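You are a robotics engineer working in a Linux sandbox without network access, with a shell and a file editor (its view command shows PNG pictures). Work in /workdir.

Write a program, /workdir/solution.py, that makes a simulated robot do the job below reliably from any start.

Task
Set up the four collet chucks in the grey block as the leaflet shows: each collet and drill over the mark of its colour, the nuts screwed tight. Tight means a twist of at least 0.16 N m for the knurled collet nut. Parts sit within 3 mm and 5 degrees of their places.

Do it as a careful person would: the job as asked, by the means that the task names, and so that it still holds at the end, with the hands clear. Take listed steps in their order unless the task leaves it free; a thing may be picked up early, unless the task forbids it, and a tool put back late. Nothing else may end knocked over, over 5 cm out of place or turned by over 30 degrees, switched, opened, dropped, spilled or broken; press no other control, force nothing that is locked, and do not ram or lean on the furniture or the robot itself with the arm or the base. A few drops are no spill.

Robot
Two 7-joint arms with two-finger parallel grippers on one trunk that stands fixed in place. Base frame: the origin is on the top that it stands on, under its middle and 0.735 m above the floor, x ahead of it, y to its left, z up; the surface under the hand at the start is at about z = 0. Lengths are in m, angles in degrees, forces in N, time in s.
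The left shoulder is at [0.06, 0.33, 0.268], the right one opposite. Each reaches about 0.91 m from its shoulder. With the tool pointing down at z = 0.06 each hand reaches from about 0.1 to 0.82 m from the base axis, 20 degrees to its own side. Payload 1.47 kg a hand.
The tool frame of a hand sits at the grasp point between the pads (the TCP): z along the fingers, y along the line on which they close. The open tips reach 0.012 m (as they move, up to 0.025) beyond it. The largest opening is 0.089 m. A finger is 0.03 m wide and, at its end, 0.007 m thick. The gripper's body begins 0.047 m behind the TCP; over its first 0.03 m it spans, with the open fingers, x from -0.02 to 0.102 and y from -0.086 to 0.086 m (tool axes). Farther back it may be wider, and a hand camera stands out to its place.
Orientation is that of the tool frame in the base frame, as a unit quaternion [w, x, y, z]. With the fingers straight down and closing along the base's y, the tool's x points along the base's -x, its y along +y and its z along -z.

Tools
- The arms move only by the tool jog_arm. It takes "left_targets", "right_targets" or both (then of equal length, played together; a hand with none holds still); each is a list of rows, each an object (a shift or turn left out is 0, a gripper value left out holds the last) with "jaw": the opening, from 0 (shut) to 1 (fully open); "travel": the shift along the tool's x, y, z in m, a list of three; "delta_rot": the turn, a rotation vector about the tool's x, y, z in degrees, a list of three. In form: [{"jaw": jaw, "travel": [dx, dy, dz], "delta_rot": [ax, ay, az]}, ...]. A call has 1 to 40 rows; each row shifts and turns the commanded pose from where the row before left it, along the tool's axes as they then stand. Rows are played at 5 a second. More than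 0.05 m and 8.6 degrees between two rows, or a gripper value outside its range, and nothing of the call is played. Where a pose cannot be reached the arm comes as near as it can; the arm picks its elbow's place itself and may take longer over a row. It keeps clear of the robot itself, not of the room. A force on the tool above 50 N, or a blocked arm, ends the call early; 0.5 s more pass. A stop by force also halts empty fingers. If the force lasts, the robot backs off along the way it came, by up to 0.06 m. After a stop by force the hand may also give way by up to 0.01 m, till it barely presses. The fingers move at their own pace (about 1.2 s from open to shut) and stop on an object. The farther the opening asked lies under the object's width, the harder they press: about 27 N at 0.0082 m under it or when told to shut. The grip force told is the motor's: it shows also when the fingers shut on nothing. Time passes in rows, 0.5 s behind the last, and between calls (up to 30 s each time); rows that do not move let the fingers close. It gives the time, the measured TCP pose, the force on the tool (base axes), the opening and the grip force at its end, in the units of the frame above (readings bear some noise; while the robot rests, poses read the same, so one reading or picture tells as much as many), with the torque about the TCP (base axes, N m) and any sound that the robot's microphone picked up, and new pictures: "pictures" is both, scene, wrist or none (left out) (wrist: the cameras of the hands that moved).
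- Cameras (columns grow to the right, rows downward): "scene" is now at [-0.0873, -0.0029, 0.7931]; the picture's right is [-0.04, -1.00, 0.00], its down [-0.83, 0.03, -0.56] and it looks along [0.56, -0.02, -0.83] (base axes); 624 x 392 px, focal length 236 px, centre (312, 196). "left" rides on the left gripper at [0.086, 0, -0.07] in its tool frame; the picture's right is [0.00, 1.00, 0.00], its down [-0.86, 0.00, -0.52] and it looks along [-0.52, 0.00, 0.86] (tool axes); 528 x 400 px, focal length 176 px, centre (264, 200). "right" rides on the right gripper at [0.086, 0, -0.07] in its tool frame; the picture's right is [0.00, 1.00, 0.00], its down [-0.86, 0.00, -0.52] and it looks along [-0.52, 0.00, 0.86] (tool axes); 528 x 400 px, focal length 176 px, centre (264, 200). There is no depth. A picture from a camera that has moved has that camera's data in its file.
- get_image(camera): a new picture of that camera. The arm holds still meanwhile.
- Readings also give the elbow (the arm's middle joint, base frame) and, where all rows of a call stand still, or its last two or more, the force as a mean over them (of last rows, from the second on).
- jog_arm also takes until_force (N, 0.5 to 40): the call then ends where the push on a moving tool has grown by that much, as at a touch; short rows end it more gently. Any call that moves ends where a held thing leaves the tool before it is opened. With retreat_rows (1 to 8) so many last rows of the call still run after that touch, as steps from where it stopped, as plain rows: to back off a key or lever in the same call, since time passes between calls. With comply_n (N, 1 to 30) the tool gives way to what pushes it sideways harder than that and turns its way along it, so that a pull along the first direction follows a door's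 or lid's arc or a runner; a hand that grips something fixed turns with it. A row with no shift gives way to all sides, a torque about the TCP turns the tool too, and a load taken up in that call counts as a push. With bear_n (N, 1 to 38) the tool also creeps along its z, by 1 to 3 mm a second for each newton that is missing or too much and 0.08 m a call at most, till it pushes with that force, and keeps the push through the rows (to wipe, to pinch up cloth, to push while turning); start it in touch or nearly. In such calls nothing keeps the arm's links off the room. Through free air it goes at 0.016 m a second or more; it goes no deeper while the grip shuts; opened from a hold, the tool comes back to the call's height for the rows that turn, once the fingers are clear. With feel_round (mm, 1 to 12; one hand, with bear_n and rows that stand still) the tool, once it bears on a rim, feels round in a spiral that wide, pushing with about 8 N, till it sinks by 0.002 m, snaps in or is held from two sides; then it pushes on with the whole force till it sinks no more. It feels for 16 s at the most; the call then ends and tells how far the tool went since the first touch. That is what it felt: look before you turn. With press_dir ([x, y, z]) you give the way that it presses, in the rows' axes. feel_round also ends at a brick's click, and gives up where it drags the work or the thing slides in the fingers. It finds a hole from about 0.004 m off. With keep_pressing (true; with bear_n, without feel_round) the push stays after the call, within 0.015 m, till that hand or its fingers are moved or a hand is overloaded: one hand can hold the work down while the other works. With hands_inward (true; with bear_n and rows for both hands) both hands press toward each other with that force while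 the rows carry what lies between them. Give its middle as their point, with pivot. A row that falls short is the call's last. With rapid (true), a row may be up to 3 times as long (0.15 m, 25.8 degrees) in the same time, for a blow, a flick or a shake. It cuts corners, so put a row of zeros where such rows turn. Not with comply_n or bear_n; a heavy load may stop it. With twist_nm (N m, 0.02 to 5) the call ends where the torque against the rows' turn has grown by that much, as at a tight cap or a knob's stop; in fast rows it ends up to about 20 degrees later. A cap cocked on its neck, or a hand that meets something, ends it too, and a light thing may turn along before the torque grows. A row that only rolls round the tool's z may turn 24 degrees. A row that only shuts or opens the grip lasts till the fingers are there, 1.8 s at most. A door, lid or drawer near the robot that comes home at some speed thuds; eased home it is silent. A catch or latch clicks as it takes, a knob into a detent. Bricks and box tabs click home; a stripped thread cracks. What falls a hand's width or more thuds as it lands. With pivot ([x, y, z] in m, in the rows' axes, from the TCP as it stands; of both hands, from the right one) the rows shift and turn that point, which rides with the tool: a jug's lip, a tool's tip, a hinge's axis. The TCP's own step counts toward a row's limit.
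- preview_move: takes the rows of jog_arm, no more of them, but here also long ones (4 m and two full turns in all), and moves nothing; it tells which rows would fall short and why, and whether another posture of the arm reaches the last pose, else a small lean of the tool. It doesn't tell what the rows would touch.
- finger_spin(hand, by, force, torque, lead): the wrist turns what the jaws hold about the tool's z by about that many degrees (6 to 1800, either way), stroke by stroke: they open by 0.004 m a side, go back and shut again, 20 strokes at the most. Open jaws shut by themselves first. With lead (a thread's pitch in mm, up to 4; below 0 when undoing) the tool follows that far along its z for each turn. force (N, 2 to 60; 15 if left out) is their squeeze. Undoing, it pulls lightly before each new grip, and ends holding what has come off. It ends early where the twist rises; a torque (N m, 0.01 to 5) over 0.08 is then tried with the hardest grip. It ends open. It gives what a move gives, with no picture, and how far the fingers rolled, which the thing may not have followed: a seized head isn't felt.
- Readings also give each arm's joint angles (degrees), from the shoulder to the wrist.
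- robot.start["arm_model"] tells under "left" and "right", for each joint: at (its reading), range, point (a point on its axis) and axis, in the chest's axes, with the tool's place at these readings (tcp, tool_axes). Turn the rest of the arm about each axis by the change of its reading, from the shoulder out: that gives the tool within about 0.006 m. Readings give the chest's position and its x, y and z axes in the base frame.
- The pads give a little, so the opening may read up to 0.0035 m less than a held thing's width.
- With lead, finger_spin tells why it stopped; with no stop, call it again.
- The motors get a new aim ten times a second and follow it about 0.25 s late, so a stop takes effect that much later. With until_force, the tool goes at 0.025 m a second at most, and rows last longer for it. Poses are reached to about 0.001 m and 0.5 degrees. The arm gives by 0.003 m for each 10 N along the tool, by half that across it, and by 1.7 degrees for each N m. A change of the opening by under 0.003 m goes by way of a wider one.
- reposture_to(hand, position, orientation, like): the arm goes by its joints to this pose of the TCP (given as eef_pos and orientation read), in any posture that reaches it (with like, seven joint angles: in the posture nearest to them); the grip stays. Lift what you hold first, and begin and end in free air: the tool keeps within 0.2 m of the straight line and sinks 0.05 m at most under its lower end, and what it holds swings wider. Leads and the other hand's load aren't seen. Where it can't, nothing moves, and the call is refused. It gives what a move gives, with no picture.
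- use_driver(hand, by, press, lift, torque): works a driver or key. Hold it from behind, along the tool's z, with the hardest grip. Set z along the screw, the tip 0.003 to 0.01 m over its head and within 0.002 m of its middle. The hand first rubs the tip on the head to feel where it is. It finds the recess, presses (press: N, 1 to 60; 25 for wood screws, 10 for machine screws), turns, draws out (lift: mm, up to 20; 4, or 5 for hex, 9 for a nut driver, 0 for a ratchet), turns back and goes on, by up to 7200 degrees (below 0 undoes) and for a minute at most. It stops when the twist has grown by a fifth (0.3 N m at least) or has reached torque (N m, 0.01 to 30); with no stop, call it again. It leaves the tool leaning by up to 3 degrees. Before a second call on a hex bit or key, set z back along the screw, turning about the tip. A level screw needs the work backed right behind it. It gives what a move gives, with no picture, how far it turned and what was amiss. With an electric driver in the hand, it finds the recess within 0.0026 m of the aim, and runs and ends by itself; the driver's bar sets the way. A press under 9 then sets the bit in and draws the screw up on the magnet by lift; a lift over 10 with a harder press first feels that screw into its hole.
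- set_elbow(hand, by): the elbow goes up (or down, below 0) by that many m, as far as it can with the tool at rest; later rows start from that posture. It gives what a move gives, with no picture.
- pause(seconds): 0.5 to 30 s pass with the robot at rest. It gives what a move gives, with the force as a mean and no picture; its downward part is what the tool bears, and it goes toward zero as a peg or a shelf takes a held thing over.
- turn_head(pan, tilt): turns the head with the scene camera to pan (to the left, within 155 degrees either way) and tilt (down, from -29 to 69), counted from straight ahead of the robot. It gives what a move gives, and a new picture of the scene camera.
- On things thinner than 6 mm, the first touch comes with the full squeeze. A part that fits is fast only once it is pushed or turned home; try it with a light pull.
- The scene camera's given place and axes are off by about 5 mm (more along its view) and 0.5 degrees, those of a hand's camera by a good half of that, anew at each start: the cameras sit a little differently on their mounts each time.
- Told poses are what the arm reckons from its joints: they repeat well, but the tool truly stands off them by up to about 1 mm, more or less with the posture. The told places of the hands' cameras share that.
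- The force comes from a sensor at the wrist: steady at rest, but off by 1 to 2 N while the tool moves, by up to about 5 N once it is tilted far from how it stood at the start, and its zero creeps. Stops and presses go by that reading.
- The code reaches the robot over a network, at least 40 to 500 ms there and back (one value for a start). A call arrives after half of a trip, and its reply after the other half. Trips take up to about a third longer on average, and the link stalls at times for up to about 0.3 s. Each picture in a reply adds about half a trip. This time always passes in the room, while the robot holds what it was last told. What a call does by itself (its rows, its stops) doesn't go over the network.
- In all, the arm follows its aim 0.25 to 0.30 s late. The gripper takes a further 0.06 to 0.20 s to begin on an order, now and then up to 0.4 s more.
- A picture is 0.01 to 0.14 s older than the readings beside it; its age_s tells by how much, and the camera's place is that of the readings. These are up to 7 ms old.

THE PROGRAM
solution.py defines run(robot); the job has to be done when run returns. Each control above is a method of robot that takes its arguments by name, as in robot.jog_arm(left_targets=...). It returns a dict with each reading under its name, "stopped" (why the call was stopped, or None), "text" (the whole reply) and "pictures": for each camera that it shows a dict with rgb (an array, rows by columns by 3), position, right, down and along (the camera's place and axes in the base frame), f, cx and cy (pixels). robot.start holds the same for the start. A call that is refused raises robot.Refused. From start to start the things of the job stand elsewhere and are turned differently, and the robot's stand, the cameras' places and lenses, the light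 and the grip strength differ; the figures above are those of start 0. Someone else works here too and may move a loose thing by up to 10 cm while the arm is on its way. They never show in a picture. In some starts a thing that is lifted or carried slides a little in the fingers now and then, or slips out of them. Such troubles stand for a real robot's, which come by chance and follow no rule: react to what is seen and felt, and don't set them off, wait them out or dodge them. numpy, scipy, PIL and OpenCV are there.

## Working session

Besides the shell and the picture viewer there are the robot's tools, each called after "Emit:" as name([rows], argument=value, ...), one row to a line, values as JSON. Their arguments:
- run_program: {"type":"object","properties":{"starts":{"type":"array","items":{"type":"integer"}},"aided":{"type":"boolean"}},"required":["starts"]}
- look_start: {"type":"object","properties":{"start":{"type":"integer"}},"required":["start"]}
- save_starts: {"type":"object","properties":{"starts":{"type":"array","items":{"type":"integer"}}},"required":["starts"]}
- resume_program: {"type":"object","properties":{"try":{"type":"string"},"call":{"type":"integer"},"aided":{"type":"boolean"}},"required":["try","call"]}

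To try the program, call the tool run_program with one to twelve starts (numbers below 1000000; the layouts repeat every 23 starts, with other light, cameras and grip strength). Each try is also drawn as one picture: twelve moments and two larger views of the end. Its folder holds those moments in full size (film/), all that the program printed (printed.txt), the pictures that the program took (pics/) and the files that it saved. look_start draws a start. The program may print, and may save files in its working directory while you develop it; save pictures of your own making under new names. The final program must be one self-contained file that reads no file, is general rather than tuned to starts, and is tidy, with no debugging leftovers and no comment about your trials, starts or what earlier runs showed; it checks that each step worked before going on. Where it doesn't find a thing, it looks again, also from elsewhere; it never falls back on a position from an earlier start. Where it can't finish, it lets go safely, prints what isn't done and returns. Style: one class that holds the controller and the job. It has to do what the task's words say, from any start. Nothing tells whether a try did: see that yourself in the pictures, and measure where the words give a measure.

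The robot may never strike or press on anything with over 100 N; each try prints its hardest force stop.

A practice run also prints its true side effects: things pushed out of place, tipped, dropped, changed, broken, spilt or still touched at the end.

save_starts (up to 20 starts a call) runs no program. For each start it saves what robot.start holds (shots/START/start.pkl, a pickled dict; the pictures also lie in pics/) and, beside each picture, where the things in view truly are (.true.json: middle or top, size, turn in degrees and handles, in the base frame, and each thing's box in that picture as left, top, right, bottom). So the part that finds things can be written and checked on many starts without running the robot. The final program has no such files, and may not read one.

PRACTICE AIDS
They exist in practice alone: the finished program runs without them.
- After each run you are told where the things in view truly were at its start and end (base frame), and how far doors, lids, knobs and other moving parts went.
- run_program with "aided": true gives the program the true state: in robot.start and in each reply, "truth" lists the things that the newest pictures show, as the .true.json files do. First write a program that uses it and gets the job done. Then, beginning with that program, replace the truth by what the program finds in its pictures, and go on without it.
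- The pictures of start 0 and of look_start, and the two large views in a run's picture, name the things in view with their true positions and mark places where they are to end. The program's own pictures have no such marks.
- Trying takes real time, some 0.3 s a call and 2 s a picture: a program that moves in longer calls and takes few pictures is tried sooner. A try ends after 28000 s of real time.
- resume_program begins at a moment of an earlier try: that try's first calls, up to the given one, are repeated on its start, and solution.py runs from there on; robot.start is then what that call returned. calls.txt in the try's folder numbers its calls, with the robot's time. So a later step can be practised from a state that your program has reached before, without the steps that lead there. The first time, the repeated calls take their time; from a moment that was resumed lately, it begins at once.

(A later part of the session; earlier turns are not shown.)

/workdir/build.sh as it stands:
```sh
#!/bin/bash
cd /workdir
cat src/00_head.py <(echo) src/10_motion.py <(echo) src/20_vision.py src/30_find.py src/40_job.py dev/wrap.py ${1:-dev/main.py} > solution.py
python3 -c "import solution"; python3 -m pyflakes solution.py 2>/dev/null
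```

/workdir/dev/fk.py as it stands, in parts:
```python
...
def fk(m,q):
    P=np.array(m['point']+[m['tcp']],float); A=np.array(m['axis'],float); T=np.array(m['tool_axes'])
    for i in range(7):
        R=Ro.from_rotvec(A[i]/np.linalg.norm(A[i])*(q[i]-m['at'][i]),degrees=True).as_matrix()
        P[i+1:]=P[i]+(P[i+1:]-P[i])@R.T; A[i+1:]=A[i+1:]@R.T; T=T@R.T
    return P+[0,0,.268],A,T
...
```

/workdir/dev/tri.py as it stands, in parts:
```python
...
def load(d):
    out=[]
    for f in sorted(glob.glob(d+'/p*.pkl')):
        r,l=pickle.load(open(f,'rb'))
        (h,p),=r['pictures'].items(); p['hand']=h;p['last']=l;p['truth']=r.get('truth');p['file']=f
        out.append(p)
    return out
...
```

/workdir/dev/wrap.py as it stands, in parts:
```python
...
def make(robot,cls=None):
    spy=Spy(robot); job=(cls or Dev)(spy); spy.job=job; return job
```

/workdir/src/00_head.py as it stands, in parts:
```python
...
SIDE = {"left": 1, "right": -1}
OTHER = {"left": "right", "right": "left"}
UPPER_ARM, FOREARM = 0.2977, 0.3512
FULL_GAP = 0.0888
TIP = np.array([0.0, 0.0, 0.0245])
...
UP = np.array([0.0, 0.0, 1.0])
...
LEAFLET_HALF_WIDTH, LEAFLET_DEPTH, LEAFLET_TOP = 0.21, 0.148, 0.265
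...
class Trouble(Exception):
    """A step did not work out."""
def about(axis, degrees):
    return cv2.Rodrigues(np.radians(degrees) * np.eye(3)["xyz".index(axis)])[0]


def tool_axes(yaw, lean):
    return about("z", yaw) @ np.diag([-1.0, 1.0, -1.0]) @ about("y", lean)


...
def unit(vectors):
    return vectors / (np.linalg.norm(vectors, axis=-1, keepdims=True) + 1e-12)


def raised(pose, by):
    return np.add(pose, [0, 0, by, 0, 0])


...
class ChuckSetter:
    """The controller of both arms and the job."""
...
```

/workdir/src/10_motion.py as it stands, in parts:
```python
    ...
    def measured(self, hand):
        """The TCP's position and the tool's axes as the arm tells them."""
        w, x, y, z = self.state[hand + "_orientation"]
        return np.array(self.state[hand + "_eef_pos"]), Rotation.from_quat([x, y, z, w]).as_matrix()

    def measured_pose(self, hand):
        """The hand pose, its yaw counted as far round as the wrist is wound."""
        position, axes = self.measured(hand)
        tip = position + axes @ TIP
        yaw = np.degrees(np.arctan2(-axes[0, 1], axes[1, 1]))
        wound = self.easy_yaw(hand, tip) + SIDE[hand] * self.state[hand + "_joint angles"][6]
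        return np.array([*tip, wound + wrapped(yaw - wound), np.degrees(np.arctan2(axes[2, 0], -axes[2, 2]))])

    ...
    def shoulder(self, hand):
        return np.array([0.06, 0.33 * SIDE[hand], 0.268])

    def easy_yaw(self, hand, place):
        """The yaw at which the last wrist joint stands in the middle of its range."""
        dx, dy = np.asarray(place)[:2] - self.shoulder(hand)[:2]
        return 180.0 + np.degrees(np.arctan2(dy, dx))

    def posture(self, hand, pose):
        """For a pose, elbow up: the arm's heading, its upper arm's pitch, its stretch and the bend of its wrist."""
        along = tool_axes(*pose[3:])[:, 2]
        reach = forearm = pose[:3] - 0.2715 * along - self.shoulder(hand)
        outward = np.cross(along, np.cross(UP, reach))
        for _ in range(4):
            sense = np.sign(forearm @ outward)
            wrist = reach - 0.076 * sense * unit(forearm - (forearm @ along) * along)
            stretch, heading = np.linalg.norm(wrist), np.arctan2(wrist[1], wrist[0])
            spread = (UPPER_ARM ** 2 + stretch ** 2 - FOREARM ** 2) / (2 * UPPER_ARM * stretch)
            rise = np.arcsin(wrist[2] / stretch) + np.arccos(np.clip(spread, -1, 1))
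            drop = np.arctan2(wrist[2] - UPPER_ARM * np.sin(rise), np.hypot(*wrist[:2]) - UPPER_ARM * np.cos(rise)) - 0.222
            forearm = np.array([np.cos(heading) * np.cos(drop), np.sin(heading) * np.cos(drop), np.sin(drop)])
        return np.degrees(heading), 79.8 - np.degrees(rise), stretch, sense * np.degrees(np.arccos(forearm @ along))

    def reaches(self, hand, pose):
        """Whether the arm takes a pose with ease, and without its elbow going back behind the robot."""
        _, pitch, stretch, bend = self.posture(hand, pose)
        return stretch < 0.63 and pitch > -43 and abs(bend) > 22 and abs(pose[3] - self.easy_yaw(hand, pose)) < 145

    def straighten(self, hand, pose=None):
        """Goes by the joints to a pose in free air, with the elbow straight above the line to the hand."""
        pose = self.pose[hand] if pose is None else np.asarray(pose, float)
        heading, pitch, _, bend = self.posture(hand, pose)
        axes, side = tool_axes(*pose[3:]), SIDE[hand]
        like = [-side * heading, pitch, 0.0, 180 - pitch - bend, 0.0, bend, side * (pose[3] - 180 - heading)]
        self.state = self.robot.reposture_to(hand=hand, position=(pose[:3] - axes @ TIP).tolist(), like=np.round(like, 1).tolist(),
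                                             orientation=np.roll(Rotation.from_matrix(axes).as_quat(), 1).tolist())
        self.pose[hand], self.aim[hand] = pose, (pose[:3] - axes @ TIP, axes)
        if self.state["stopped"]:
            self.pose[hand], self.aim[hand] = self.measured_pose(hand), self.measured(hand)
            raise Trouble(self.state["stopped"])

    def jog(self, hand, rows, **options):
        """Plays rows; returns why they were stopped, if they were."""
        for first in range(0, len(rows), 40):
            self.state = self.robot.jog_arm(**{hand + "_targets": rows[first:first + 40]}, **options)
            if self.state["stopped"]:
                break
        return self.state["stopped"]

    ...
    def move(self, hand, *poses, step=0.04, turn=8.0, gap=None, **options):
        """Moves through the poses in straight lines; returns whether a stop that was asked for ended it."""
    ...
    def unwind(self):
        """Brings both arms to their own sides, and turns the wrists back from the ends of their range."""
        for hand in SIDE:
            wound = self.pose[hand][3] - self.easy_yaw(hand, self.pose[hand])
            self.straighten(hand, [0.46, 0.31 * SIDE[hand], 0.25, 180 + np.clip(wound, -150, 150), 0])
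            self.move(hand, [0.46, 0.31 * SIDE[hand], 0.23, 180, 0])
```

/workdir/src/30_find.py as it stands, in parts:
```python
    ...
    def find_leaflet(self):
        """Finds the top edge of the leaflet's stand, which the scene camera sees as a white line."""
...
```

```bash
cd /workdir && for r in runs/01[6-9]*; do echo == $r; tail -3 $r/printed.txt | cut -c1-250; grep -h "swing\|TROUBLE\|blocked" $r/log.txt | cut -c1-200; done; head -5 runs/020_start128/calls.txt | cut -c1-300;  grep -h -A3 "bring nut" runs/020_start128/log.txt | cut -c1-200
```

```text
== runs/016_start0
chest axes: [[1.0, 0.0, -0.0002], [0.0, 1.0, 0.0], [0.0002, 0.0, 1.0]]
head pan, tilt: [-2.3, 56.3]
elbow extremes [-0.323  -0.0229 -0.0821] None
== runs/017_start0
elbow extremes [-0.331  -0.0229 -0.0862] None
== runs/018_start0
The drill for the blue mark: it is no longer where it was seen
All four chucks are set up and their nuts are tight.
 261  447.8 TROUBLE <run_path>.Trouble: it is no longer where it was seen ['set_all', 'bring', 'bring', 'pick', 'pick', 'come_round']
 362  634.7 swing red right 201.04 111.04 42.0
 422  772.5 swing yellow right 195.04 158.04 44.72
 551 1001.6 swing green left 199.04 159.04 42.0
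 677 1224.8 swing blue left 249.04 160.04 42.0
== runs/018_start14
The drill for the blue mark: it is no longer where it was seen
The drill for the blue mark: it is no longer where it was seen
Not done: the drill at the blue mark is not set; the nut at the blue mark is not set; the nut at the blue mark is not tight.
 264  418.2 TROUBLE <run_path>.Trouble: it is no longer where it was seen ['set_all', 'bring', 'bring', 'pick', 'pick', 'come_round']
 279  435.7 TROUBLE <run_path>.Trouble: it is no longer where it was seen ['set_all', 'bring', 'bring', 'pick', 'pick', 'come_round']
 294  453.5 TROUBLE <run_path>.Trouble: it is no longer where it was seen ['set_all', 'bring', 'bring', 'pick', 'pick', 'come_round']
 309  470.0 TROUBLE <run_path>.Trouble: it is no longer where it was seen ['set_all', 'bring', 'bring', 'pick', 'pick', 'come_round']
 324  487.5 TROUBLE <run_path>.Trouble: it is no longer where it was seen ['set_all', 'bring', 'bring', 'pick', 'pick', 'come_round']
 339  506.1 TROUBLE <run_path>.Trouble: it is no longer where it was seen ['set_all', 'bring', 'bring', 'pick', 'pick', 'come_round']
 354  524.0 TROUBLE <run_path>.Trouble: it is no longer where it was seen ['set_all', 'bring', 'bring', 'pick', 'pick', 'come_round']
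 369  542.7 TROUBLE <run_path>.Trouble: it is no longer where it was seen ['set_all', 'bring', 'bring', 'pick', 'pick', 'come_round']
 428  650.7 swing red right 201.06 111.06 42.0
 488  779.0 swing yellow right 195.06 158.06 44.85
 624  997.8 swing green left 249.06 159.06 42.0
== runs/018_start7
The nut for the yellow mark: there is no room to take it
The nut for the yellow mark: there is no room to take it
Not done: the chuck at the green mark is not set; the collet at the green mark is not set; the drill at the green mark is not set; the nut at the green mark is not set; the nut at the green mark is not tight.
  84  125.0 TROUBLE <run_path>.Trouble: there is no room to take it ['set_all', 'bring', 'bring']
  95  138.7 TROUBLE <run_path>.Trouble: there is no room to take it ['set_all', 'bring', 'bring']
 105  150.9 TROUBLE <run_path>.Trouble: there is no room to take it ['set_all', 'bring', 'bring']
 115  163.4 TROUBLE <run_path>.Trouble: there is no room to take it ['set_all', 'bring', 'bring']
 159  231.2 TROUBLE <run_path>.Trouble: there is no room to take it ['set_all', 'bring', 'bring']
 169  244.3 TROUBLE <run_path>.Trouble: there is no room to take it ['set_all', 'bring', 'bring']
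 179  255.5 TROUBLE <run_path>.Trouble: there is no room to take it ['set_all', 'bring', 'bring']
 189  269.3 TROUBLE <run_path>.Trouble: there is no room to take it ['set_all', 'bring', 'bring']
 251  363.9 TROUBLE <run_path>.Trouble: it is no longer where it was seen ['set_all', 'bring', 'bring', 'pick', 'pick', 'come_round']
 299  463.5 TROUBLE <run_path>.Trouble: there is no room to take it ['set_all', 'bring', 'bring']
 344  557.4 TROUBLE <run_path>.Trouble: there is no room to take it ['set_all', 'bring', 'bring']
 363  584.6 TROUBLE <run_path>.Trouble: there is no room to take it ['set_all', 'bring', 'bring']
 381  624.2 TROUBLE <run_path>.Trouble: there is no room to take it ['set_all', 'bring', 'bring']
 399  659.5 TROUBLE <run_path>.Trouble: there is no room to take it ['set_all', 'bring', 'bring']
 450  753.6 swing red right 201.07 111.07 42.0
 507  871.4 swing yellow right 249.07 159.07 42.0
 563  991.0 swing blue left 249.07 111.07 42.0
== runs/018_start8
The drill for the red mark: it is no longer where it was seen
The drill for the red mark: it is no longer where it was seen
All four chucks are set up and their nuts are tight.
 206  384.1 TROUBLE <run_path>.Trouble: it is no longer where it was seen ['set_all', 'bring', 'bring', 'pick', 'pick', 'come_round']
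 221  405.8 TROUBLE <run_path>.Trouble: it is no longer where it was seen ['set_all', 'bring', 'bring', 'pick', 'pick', 'come_round']
 236  429.3 TROUBLE <run_path>.Trouble: it is no longer where it was seen ['set_all', 'bring', 'bring', 'pick', 'pick', 'come_round']
 251  451.7 TROUBLE <run_path>.Trouble: it is no longer where it was seen ['set_all', 'bring', 'bring', 'pick', 'pick', 'come_round']
 407  758.5 swing red right 200.77 110.77 42.0
 463  894.2 swing yellow right 194.77 158.77 44.66
 601 1150.5 swing green left 199.77 158.77 42.0
 721 1385.1 swing blue left 248.77 159.77 42.0
== runs/019_start0
3 -0.08 ; 6 -0.25 [('uck', 92.0), ('nut', 36.0)]; 9 -0.27 ; 12 -0.31 [('uck', 92.0), ('nut', 42.0)]; 15 -0.26 ; 18 -0.21 [('uck', 92.0), ('nut', 48.0)]; 21 -0.19 ; 24 -0.15 [('uck', 92.0), ('nut', 54.0)]; 27 -0.1 ; 30 -0.09 [('uck', 92.0), ('nut', 60
from [('uck', 92.0), ('nut', 60.0)]
-6 0.09 ; -12 0.16 [('uck', 88.0), ('nut', 48.0)]; -18 0.25 ; -24 0.31 [('uck', 88.0), ('nut', 36.0)]; -30 0.32 ; -36 0.36 [('uck', 88.0), ('nut', 30.0)]; -42 0.17 ; -48 0.12 [('uck', 88.0), ('nut', 30.0)]; -54 0.58 ; -60 0.46 [('uck', 88.0), ('nut',
   0 1225.1 swing blue left 249.04 160.04 42.0
1 1.6 s reposture_to
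2 5.8 s jog_arm
3 8.0 s reposture_to
4 13.2 s jog_arm
5 13.3 s get_image
 275  409.9 == bring nut blue from [530. 214.  -0.] v071
 281  419.4 sight nut None [0.89, -0.2, -0.03] 0.97 114.0 1.0 err [0.8, 0.2, -0.6] tilt 0 yaw -23.0
 284  422.6 sight nut None [0.09, -0.23, -0.08] 0.93 122.0 1.0 err [0.9, -0.1, -0.7] tilt 0 yaw -23.0
 286  426.2 picked left [530.84, 214.16, 9.4, 170.0, -27.0] 40.7 [16.0, 37.5, -3.9, 89.4, 3.6, 80.3, 1.1]
--
 293  441.7 == bring nut green from [471.  37.  -0.] v075
 298  449.3 sight nut None [1.27, -0.23, -0.04] 0.75 88.0 1.0 err [1.5, 0.5, -0.6] tilt 0 yaw -7.0
 301  452.6 sight nut None [6.73, 1.93, -0.14] 0.38 51.0 1.0 err [8.2, 2.4, -0.7] tilt 0 yaw -7.0
 301  452.6 TROUBLE <run_path>.Trouble: it is no longer where it was seen ['set_all', 'bring', 'bring', 'pick', 'pick', 'come_round']
--
 321  483.9 == bring nut green from [471.  36.  -0.] v081
 326  492.4 sight nut None [1.38, 0.32, -0.07] 0.72 85.0 1.0 err [1.2, 0.6, -0.6] tilt 0 yaw -7.0
 329  495.7 sight nut None [6.99, 1.81, -0.12] 0.38 51.0 1.0 err [8.2, 2.4, -0.7] tilt 0 yaw -7.0
 329  495.7 TROUBLE <run_path>.Trouble: it is no longer where it was seen ['set_all', 'bring', 'bring', 'pick', 'pick', 'come_round']
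--
 349  523.1 == bring nut green from [471.  36.  -0.] v087
 354  531.6 sight nut None [1.65, 0.42, -0.08] 0.71 84.0 1.0 err [1.6, 0.7, -0.6] tilt 0 yaw -7.0
 357  534.9 sight nut None [6.2, 1.37, -0.1] 0.37 50.0 1.0 err [7.8, 2.1, -0.7] tilt 0 yaw -7.0
 357  534.9 TROUBLE <run_path>.Trouble: it is no longer where it was seen ['set_all', 'bring', 'bring', 'pick', 'pick', 'come_round']
--
 377  564.5 == bring nut green from [471.  36.  -0.] v093
 382  573.2 sight nut None [1.73, 0.25, -0.04] 0.72 85.0 1.0 err [1.4, 0.5, -0.6] tilt 0 yaw -7.0
 385  576.5 sight nut None [0.22, 0.05, -0.17] 0.62 81.0 1.0 err [1.6, 0.6, -0.7] tilt 0 yaw -7.0
 387  580.2 picked left [472.38, 36.52, 9.47, 180.0, -27.0] 41.8 [44.3, 39.8, -20.0, 88.3, 24.5, 80.4, 16.0]
--
 395  595.7 == bring nut yellow from [539.   6.  -0.] v097
 403  609.6 sight nut None [0.28, -0.67, 0.02] 0.95 111.0 1.0 err [-0.4, -0.8, -0.7] tilt 0 yaw -34.0
 406  612.9 sight nut None [0.37, -0.23, -0.13] 0.98 127.0 1.0 err [-0.0, -1.0, -0.9] tilt 0 yaw -34.0
 409  617.3 picked right [539.99, 5.01, 9.23, 110.0, -27.0] 41.8 [9.4, 33.1, 19.1, 104.0, 23.9, 44.3, 78.1]
--
 417  634.0 == bring nut red from [505. -64.  -0.] v101
 422  641.4 sight nut None [0.46, -0.1, -0.03] 0.94 110.0 1.0 err [0.1, -0.3, -0.7] tilt 0 yaw -16.0
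 425  644.6 sight nut None [0.36, 0.04, -0.11] 0.85 111.0 1.0 err [0.4, -0.3, -0.8] tilt 0 yaw -16.0
 427  648.2 picked right [505.08, -64.31, 9.32, 190.0, -27.0] 42.1 [41.8, 45.0, -21.1, 79.5, 20.6, 85.6, 6.3]
```

```bash
cd /workdir && cp -r src src_v3 && python3 - <<'E'
s=open('src/10_motion.py').read()
a=s.index('    def posture('); b=s.index('    def jog(')
s=s[:a]+'''    def posture(self, hand, pose):
        """The joint angles that give a pose with the elbow straight above the line to the wrist."""
        ahead, _, along = tool_axes(*pose[3:]).T
        reach = pose[:3] - HAND_LENGTH * along - self.shoulder(hand)
        forearm = reach * [1, 1, 0]
        for _ in range(6):
            offset = unit(forearm - (forearm @ along) * along)
            wrist = reach - WRIST_OFFSET * offset
            stretch, heading = np.linalg.norm(wrist), np.arctan2(wrist[1], wrist[0])
            spread = (UPPER_ARM ** 2 + stretch ** 2 - FOREARM ** 2) / (2 * UPPER_ARM * stretch)
            rise = np.arcsin(wrist[2] / stretch) + np.arccos(np.clip(spread, -1, 1))
            slope = np.arctan2(wrist[2] - UPPER_ARM * np.sin(rise), np.hypot(*wrist[:2]) - UPPER_ARM * np.cos(rise)) - FOREARM_CRANK
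            forearm = np.array([np.cos(heading) * np.cos(slope), np.sin(heading) * np.cos(slope), np.sin(slope)])
        pitch, side = np.pi / 2 - UPPER_ARM_CRANK - rise, SIDE[hand]
        roll = angle_between(np.cross(UP, forearm), np.cross(forearm, along), forearm)
        return np.degrees([-side * heading, pitch, 0.0, np.pi / 2 - pitch - slope, -side * roll, np.arccos(forearm @ along),
                           -side * angle_between(offset, ahead, along)])

    def arm_room(self, hand, joints):
        """How far the upper arm's axis passes over the leaflet."""
        if self.leaflet is None:
            return 0.15 * np.cos(np.radians(joints[1]))
        axis = (about("z", -SIDE[hand] * joints[0]) @ about("y", joints[1]))[:, 2]
        edge = self.leaflet[0] - self.shoulder(hand) + np.outer(np.linspace(-1, 1, 21) * LEAFLET_HALF_WIDTH, self.leaflet[1][:, 1])
        return np.linalg.norm(edge - np.outer(np.maximum(edge @ axis, 0), axis), axis=1).min()

    def reaches(self, hand, pose):
        """Whether the arm takes a pose with ease, clear of the leaflet and with its elbow not behind the robot."""
        joints = self.posture(hand, pose)
        return (all(EASY_JOINTS[:, 0] < joints) and all(joints < EASY_JOINTS[:, 1]) and self.arm_room(hand, joints) > 0.075
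                and abs(pose[3] - self.easy_yaw(hand, pose)) < 145)

    def straighten(self, hand, pose=None):
        """Goes by the joints to a pose in free air, with the elbow straight up."""
        pose = self.pose[hand] if pose is None else np.asarray(pose, float)
        axes = tool_axes(*pose[3:])
        self.state = self.robot.reposture_to(hand=hand, position=(pose[:3] - axes @ TIP).tolist(),
                                             orientation=np.roll(Rotation.from_matrix(axes).as_quat(), 1).tolist(),
                                             like=self.posture(hand, pose).round(1).tolist())
        self.pose[hand], self.aim[hand] = pose, (pose[:3] - axes @ TIP, axes)
        if self.state["stopped"]:
            self.pose[hand], self.aim[hand] = self.measured_pose(hand), self.measured(hand)
            raise Trouble(self.state["stopped"])

'''+s[b:]
open('src/10_motion.py','w').write(s)
s=open('src/00_head.py').read()
s=s.replace('''UPPER_ARM, FOREARM = 0.2977, 0.3512
''','''UPPER_ARM, FOREARM, WRIST_OFFSET, HAND_LENGTH = 0.2977, 0.3512, 0.076, 0.2715
UPPER_ARM_CRANK, FOREARM_CRANK = np.radians([10.2, 12.7])
EASY_JOINTS = np.array([(-90, 90), (-43, 90), (-1, 1), (46, 176), (-95, 95), (22, 150), (-165, 165)])
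''')
s=s.replace('''def raised(''','''def angle_between(first, second, axis):
    return np.arctan2(np.cross(first, second) @ axis, first @ second)


def raised(''')
open('src/00_head.py','w').write(s)
E
cat > /tmp/a.py <<'E'
exec(open('dev/off.py').read())
from fk import fk
m=pickle.load(open('shots/0/start.pkl','rb'))['arm_model']
J=ChuckSetter.__new__(ChuckSetter); J.leaflet=None
g={}; exec(''.join(open(f).read() for f in sorted(glob.glob('/workdir/src_v3/*.py'))),g); O=g['ChuckSetter'].__new__(g['ChuckSetter'])
rng=np.random.default_rng(0); E=[]; lost=[]
t=time.time()
for i in range(3000):
    h=rng.choice(list(SIDE)); p=np.array([rng.uniform(.2,.65),SIDE[h]*rng.uniform(-.2,.5),rng.uniform(0,.25),rng.uniform(0,360),rng.choice([0,rng.uniform(-45,60)])])
    if J.reaches(h,p):
        q=J.posture(h,p); P,_,T=fk(m[h],q); A=tool_axes(*p[3:])
        E.append((np.linalg.norm(P[-1]+A@TIP-p[:3])*1000,np.degrees(Rotation.from_matrix(T.T@A.T).magnitude()),*p,*q))
    elif O.reaches(h,p) and p[4]<=0: lost.append((*p,*J.posture(h,p)))
E=np.array(E); print(len(E),np.percentile(E[:,:2],[50,99,100],axis=0)); print(E[np.argsort(-E[:,0])[:5]]); print(len(lost)); print(np.array(lost[:25]))
E
python3 /tmp/a.py; grep -n "posture(" src/*.py
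```

```text
1950 [[0.5  0.01]
 [0.69 0.25]
 [3.28 2.3 ]]
[[   3.28    2.3     0.57    0.45    0.06  160.61   39.94  -17.22   14.19    0.    133.13   92.96   22.55 -125.17]
 [   2.22    1.55    0.43   -0.      0.03  178.86   33.63   46.83   15.74    0.    134.85  -79.71   23.75  120.79]
 [   1.67    1.17    0.47    0.27    0.19  145.82   39.54    3.73  -28.71    0.    159.01   54.12   23.46  -77.31]
 [   1.33    0.8     0.64    0.28    0.23  145.93   54.38   -0.95    1.13    0.    127.96   86.04   27.88 -108.52]
 [   1.28    0.75    0.52   -0.09    0.08  170.22   31.59   44.86   25.95    0.    112.76  -51.43   22.64   80.8 ]]
19
[[   0.57    0.1     0.02  165.09  -12.41   36.92   60.6     0.     53.52   10.13   73.87   48.32]
 [   0.21    0.24    0.    137.52  -12.18   33.21  -22.4     0.    176.17   -3.14   38.3    -6.59]
 [   0.26   -0.26    0.05  281.11    0.     19.27  -41.2     0.    178.21    0.     42.99  -81.85]
 [   0.26   -0.34    0.01   74.76  -13.44  -13.15  -29.17    0.    182.66   28.58   29.06   66.12]
 [   0.27   -0.29    0.01  212.      0.      9.56  -23.93    0.    179.41    0.     24.52  -22.44]
 [   0.24   -0.25    0.01  140.63    0.     23.74  -32.76    0.    182.66    0.     30.1    63.11]
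 [   0.25   -0.39    0.02  115.42    0.    -16.66  -36.52    0.    183.69    0.     32.83   47.92]
 [   0.21   -0.46    0.     34.45  -22.06  -56.13  -21.88    0.    179.72   46.77   31.03   46.93]
 [   0.23    0.44    0.02  334.57  -37.49  -68.6   -26.38    0.    181.13   58.15   45.62   36.52]
 [   0.26   -0.34    0.01   60.94    0.     -3.99  -30.28    0.    183.49    0.     26.79  115.07]
 [   0.28   -0.3     0.02  128.02    0.      6.66  -29.23    0.    179.06    0.     30.17   58.64]
 [   0.23   -0.19    0.04  271.5     0.     40.5   -34.45    0.    177.07    0.     37.38  -51.  ]
 [   0.21    0.16    0.03  233.77    0.     49.13  -29.15    0.    177.61   -0.     31.54  102.9 ]
 [   0.24    0.46    0.03  102.01  -30.73   -9.56  -26.12    0.    176.96  -49.38   42.27  -46.32]
 [   0.22    0.43    0.03  272.34    0.    -31.66  -42.95    0.    183.13   -0.     39.82   60.68]
 [   0.64    0.07    0.02   89.32    0.     34.57   60.57    0.     54.64    0.     64.79  125.25]
 [   0.21   -0.25    0.    341.88    0.     28.72  -38.41    0.    188.54    0.     29.86 -133.16]
 [   0.22   -0.23    0.    195.51    0.     30.5   -33.3     0.    185.47    0.     27.83   14.98]
 [   0.23   -0.39    0.    143.44    0.    -20.69  -34.76    0.    186.92    0.     27.85   15.87]]
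src/10_motion.py:30:    def posture(self, hand, pose):
src/10_motion.py:58:        joints = self.posture(hand, pose)
src/10_motion.py:68:                                             like=self.posture(hand, pose).round(1).tolist())
src/40_job.py:16:        return abs(pose[3] - yaw) + 4 * max(0.0, self.posture(hand, np.asarray(pose, float))[1] - 28)
src/40_job.py:310:                if not self.reaches(hand, pose) or self.posture(hand, pose)[1] > pitch or self.room(pose, points, own) < 0.004:
src/40_job.py:315:        pitch = max(42.0, self.posture(hand, pose_at(middle))[1] + 5)
```

```bash
cd /workdir && python3 - <<'E'
s=open('src/10_motion.py').read()
s=s.replace("return 0.15 * np.cos(np.radians(joints[1]))","return np.inf")
open('src/10_motion.py','w').write(s)
s=open('src/00_head.py').read()
s=s.replace("(46, 176)","(46, 179)")
open('src/00_head.py','w').write(s)
E
cat > /tmp/main.py <<'E'
def fk(m,q):
    P=np.array(m['point']+[m['tcp']],float); A=np.array(m['axis'],float)
    for i in range(7):
        R=Rotation.from_rotvec(A[i]/np.linalg.norm(A[i])*(q[i]-m['at'][i]),degrees=True).as_matrix()
        P[i+1:]=P[i]+(P[i+1:]-P[i])@R.T; A[i+1:]=A[i+1:]@R.T
    return P
def run(robot):
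    J=make(robot); J.unwind(); J.find_leaflet(); print(J.leaflet[0])
    h='left' if J.leaflet[0][1]>-0.01 else 'right'; s=SIDE[h]
    J.move(OTHER[h],[0.40,-s*0.36,0.25,180,0])
    for r in np.arange(0.56,0.72,0.006):
        a=np.radians(-s*42); p=np.array([0.06+r*np.cos(a),s*0.33+r*np.sin(a),0.10,180-s*42,-10])
        q=J.posture(h,p); room=J.arm_room(h,q)
        if room>0.095: continue
        if room<0.05: break
        try: J.straighten(h,p)
        except Exception as e: print('X',e); break
        J.state=robot.pause(seconds=1.0); m=J.state[h+'_joint angles']
        err=(J.measured_pose(h)-p)[:3]*1000
        print(h,round(room,4),round(J.arm_room(h,m),4),q[:2].round(1),m[:3],err.round(1))
        if np.linalg.norm(err)>2: break
E
./build.sh /tmp/main.py
```

```text
(no output)
```

Emit:
run_program(starts=[124,128], aided=true)

```text
start 124: the program ran to its end; ended at 61 s after 40 calls; force stops 0; side effects: none; picture: runs/021_start124/film.png
truly, at the start (base frame, m): collet chuck middle [0.45, -0.371, 0.048], turned -169.0 degrees; six millimetre collet middle [0.566, 0.156, 0.018], turned 66.0 degrees; six millimetre drill middle [0.357, 0.194, 0.05], turned 84.0 degrees; collet chuck middle [0.408, -0.298, 0.048], turned 141.0 degrees; eight millimetre collet middle [0.432, 0.324, 0.018], turned 100.0 degrees; eight millimetre drill middle [0.365, 0.27, 0.053], turned 84.0 degrees; collet chuck middle [0.382, -0.411, 0.048], turned -139.0 degrees; ten millimetre collet middle [0.498, 0.334, 0.018], turned 110.0 degrees; ten millimetre drill middle [0.353, 0.157, 0.056], turned 84.0 degrees; collet chuck middle [0.339, -0.339, 0.048], turned 86.0 degrees; twelve millimetre collet middle [0.512, 0.11, 0.018], turned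 54.0 degrees; twelve millimetre drill middle [0.361, 0.232, 0.059], turned 84.0 degrees; knurled collet nut middle [0.536, -0.172, 0.012], turned -20.0 degrees; knurled collet nut middle [0.467, -0.157, 0.012], turned -11.0 degrees; knurled collet nut middle [0.532, -0.076, 0.012], turned -28.0 degrees; knurled collet nut middle [0.512, 0.012, 0.012], turned -8.0 degrees
truly, at the end (base frame, m): collet chuck middle [0.45, -0.371, 0.048], turned -169.0 degrees; six millimetre collet middle [0.566, 0.156, 0.018], turned 66.0 degrees; six millimetre drill middle [0.357, 0.194, 0.05], turned 84.0 degrees; collet chuck middle [0.408, -0.298, 0.048], turned 141.0 degrees; eight millimetre collet middle [0.432, 0.324, 0.018], turned 100.0 degrees; eight millimetre drill middle [0.365, 0.27, 0.053], turned 84.0 degrees; collet chuck middle [0.382, -0.411, 0.048], turned -139.0 degrees; ten millimetre collet middle [0.498, 0.334, 0.018], turned 110.0 degrees; ten millimetre drill middle [0.353, 0.157, 0.056], turned 84.0 degrees; collet chuck middle [0.339, -0.339, 0.048], turned 86.0 degrees; twelve millimetre collet middle [0.512, 0.11, 0.018], turned 54.0 degrees; twelve millimetre drill middle [0.361, 0.232, 0.059], turned 84.0 degrees; knurled collet nut middle [0.536, -0.172, 0.012], turned -20.0 degrees; knurled collet nut middle [0.467, -0.157, 0.012], turned -11.0 degrees; knurled collet nut middle [0.532, -0.076, 0.012], turned -28.0 degrees; knurled collet nut middle [0.512, 0.012, 0.012], turned -8.0 degrees
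[0.151 0.054 0.265]
left 0.0861 0.0861 [42.  31.6] [42.2, 31.6, -0.4] [ 1.   0.5 -0.1]
left 0.085 0.085 [42.  32.8] [42.3, 32.8, -0.4] [ 0.3 -0.2  0.1]
left 0.0839 0.084 [42.  34.1] [42.2, 33.9, -0.4] [-0.5  0.4  0.1]
left 0.0827 0.0828 [42.  35.3] [42.2, 35.2, -0.3] [-0.3  0.2  0.3]
left 0.0814 0.0814 [42.  36.6] [42.2, 36.6, -0.3] [ 0.1 -0.2  0.3]
left 0.0801 0.0802 [42. 38.] [42.2, 37.8, -0.3] [-0.   0.2 -0.1]
left 0.0786 0.0788 [42.  39.3] [42.1, 39.2, -0.2] [-0.1 -0.1  0.1]
left 0.0771 0.0772 [42.  40.8] [42.1, 40.7, -0.2] [-0.1 -0.2  0.2]
left 0.0755 0.0756 [42.  42.2] [42.1, 42.1, -0.2] [-0.3 -0.2  0.4]
left 0.0737 0.0738 [42.  43.8] [42.1, 43.7, -0.2] [ 0.1  0.1 -0.3]
left 0.0718 0.072 [42.  45.4] [42.1, 45.2, -0.2] [-0.1 -0.1 -0. ]
left 0.0698 0.07 [42.  47.1] [42.1, 46.9, -0.1] [-0.4  0.2  0.3]
left 0.0675 0.0679 [42.  48.9] [42.1, 48.6, -0.1] [-0.5  0.3  0.3]
left 0.065 0.0652 [42.  50.9] [42.0, 50.7, -0.1] [-0.1 -0.  -0.3]
left 0.0621 0.0625 [42. 53.] [42.0, 52.7, -0.1] [-0.5  0.2 -0.1]
left 0.0587 0.059 [42.  55.5] [42.0, 55.3, -0.1] [0.1 0.  0.1]
left 0.0546 0.055 [42.  58.4] [42.0, 58.1, 0.0] [0.  0.1 0.4]

start 128: the program ran to its end; ended at 62 s after 42 calls; force stops 0; side effects: chuck leaflet is still touched; picture: runs/021_start128/film.png
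truly, at the start (base frame, m): collet chuck middle [0.453, -0.356, 0.048], turned 137.0 degrees; six millimetre collet middle [0.502, 0.326, 0.018], turned 60.0 degrees; six millimetre drill middle [0.373, 0.29, 0.05], turned 86.0 degrees; collet chuck middle [0.486, -0.279, 0.048], turned 87.0 degrees; eight millimetre collet middle [0.503, 0.276, 0.018], turned 115.0 degrees; eight millimetre drill middle [0.379, 0.365, 0.053], turned 86.0 degrees; collet chuck middle [0.38, -0.324, 0.048], turned 167.0 degrees; ten millimetre collet middle [0.448, 0.438, 0.018], turned 118.0 degrees; ten millimetre drill middle [0.371, 0.252, 0.056], turned 86.0 degrees; collet chuck middle [0.413, -0.247, 0.048], turned 32.0 degrees; twelve millimetre collet middle [0.442, 0.272, 0.018], turned 77.0 degrees; twelve millimetre drill middle [0.376, 0.328, 0.059], turned 86.0 degrees; knurled collet nut middle [0.505, -0.064, 0.012], turned -16.0 degrees; knurled collet nut middle [0.54, 0.006, 0.012], turned -34.0 degrees; knurled collet nut middle [0.471, 0.036, 0.012], turned -7.0 degrees; knurled collet nut middle [0.53, 0.214, 0.012], turned -23.0 degrees
truly, at the end (base frame, m): collet chuck middle [0.453, -0.356, 0.048], turned 137.0 degrees; six millimetre collet middle [0.502, 0.326, 0.018], turned 60.0 degrees; six millimetre drill middle [0.373, 0.29, 0.05], turned 86.0 degrees; collet chuck middle [0.486, -0.279, 0.048], turned 87.0 degrees; eight millimetre collet middle [0.503, 0.276, 0.018], turned 115.0 degrees; eight millimetre drill middle [0.379, 0.365, 0.053], turned 86.0 degrees; collet chuck middle [0.38, -0.324, 0.048], turned 167.0 degrees; ten millimetre collet middle [0.448, 0.438, 0.018], turned 118.0 degrees; ten millimetre drill middle [0.371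, 0.252, 0.056], turned 86.0 degrees; collet chuck middle [0.413, -0.247, 0.048], turned 32.0 degrees; twelve millimetre collet middle [0.442, 0.272, 0.018], turned 77.0 degrees; twelve millimetre drill middle [0.376, 0.328, 0.059], turned 86.0 degrees; knurled collet nut middle [0.505, -0.064, 0.012], turned -16.0 degrees; knurled collet nut middle [0.54, 0.006, 0.012], turned -34.0 degrees; knurled collet nut middle [0.471, 0.036, 0.012], turned -7.0 degrees; knurled collet nut middle [0.53, 0.214, 0.012], turned -23.0 degrees
[ 0.136 -0.054  0.265]
right 0.0912 0.0911 [42.  31.6] [42.2, 31.7, -0.5] [ 0.6 -0.7  0.5]
right 0.0901 0.0901 [42.  32.8] [42.2, 32.8, -0.4] [ 0.1 -0.5  0.8]
right 0.0889 0.0888 [42.  34.1] [42.2, 34.2, -0.4] [ 0.   0.2 -0.2]
right 0.0876 0.0876 [42.  35.3] [42.2, 35.4, -0.3] [ 0.1  0.  -0.1]
right 0.0863 0.0861 [42.  36.6] [42.2, 36.8, -0.3] [ 0.4  0.2 -0.3]
right 0.0849 0.0848 [42. 38.] [42.1, 38.0, -0.3] [ 0.1 -0.1  0.2]
right 0.0834 0.0834 [42.  39.3] [42.2, 39.3, -0.3] [-0.4 -0.   0.1]
right 0.0817 0.0817 [42.  40.8] [42.1, 40.8, -0.3] [ 0.4 -0.4  0.4]
right 0.08 0.08 [42.  42.2] [42.0, 42.2, -0.2] [ 0.4 -0.6  0.1]
right 0.0782 0.078 [42.  43.8] [42.0, 43.9, -0.2] [ 0.4 -0.   0.2]
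right 0.0761 0.076 [42.  45.4] [42.0, 45.5, -0.2] [0.  0.  0.1]
right 0.074 0.0741 [42.  47.1] [42.0, 47.0, -0.2] [-0.2 -0.5  0.2]
right 0.0716 0.0715 [42.  48.9] [42.0, 48.9, -0.1] [0.  0.1 0.3]
right 0.0689 0.0688 [42.  50.9] [42.0, 50.9, -0.1] [-0.2 -0.2 -0. ]
right 0.0658 0.0659 [42. 53.] [42.0, 53.0, -0.1] [-0.  -0.4 -0.5]
right 0.0623 0.0624 [42.  55.5] [41.9, 55.4, -0.1] [ 0.2 -0.3  0.2]
right 0.0579 0.0582 [42.  58.4] [41.9, 58.2, -0.1] [-0.3 -0.4  0.1]
right 0.0519 0.0523 [42.  62.2] [42.0, 62.0, 0.0] [-0.4 -0.1  0.5]
```

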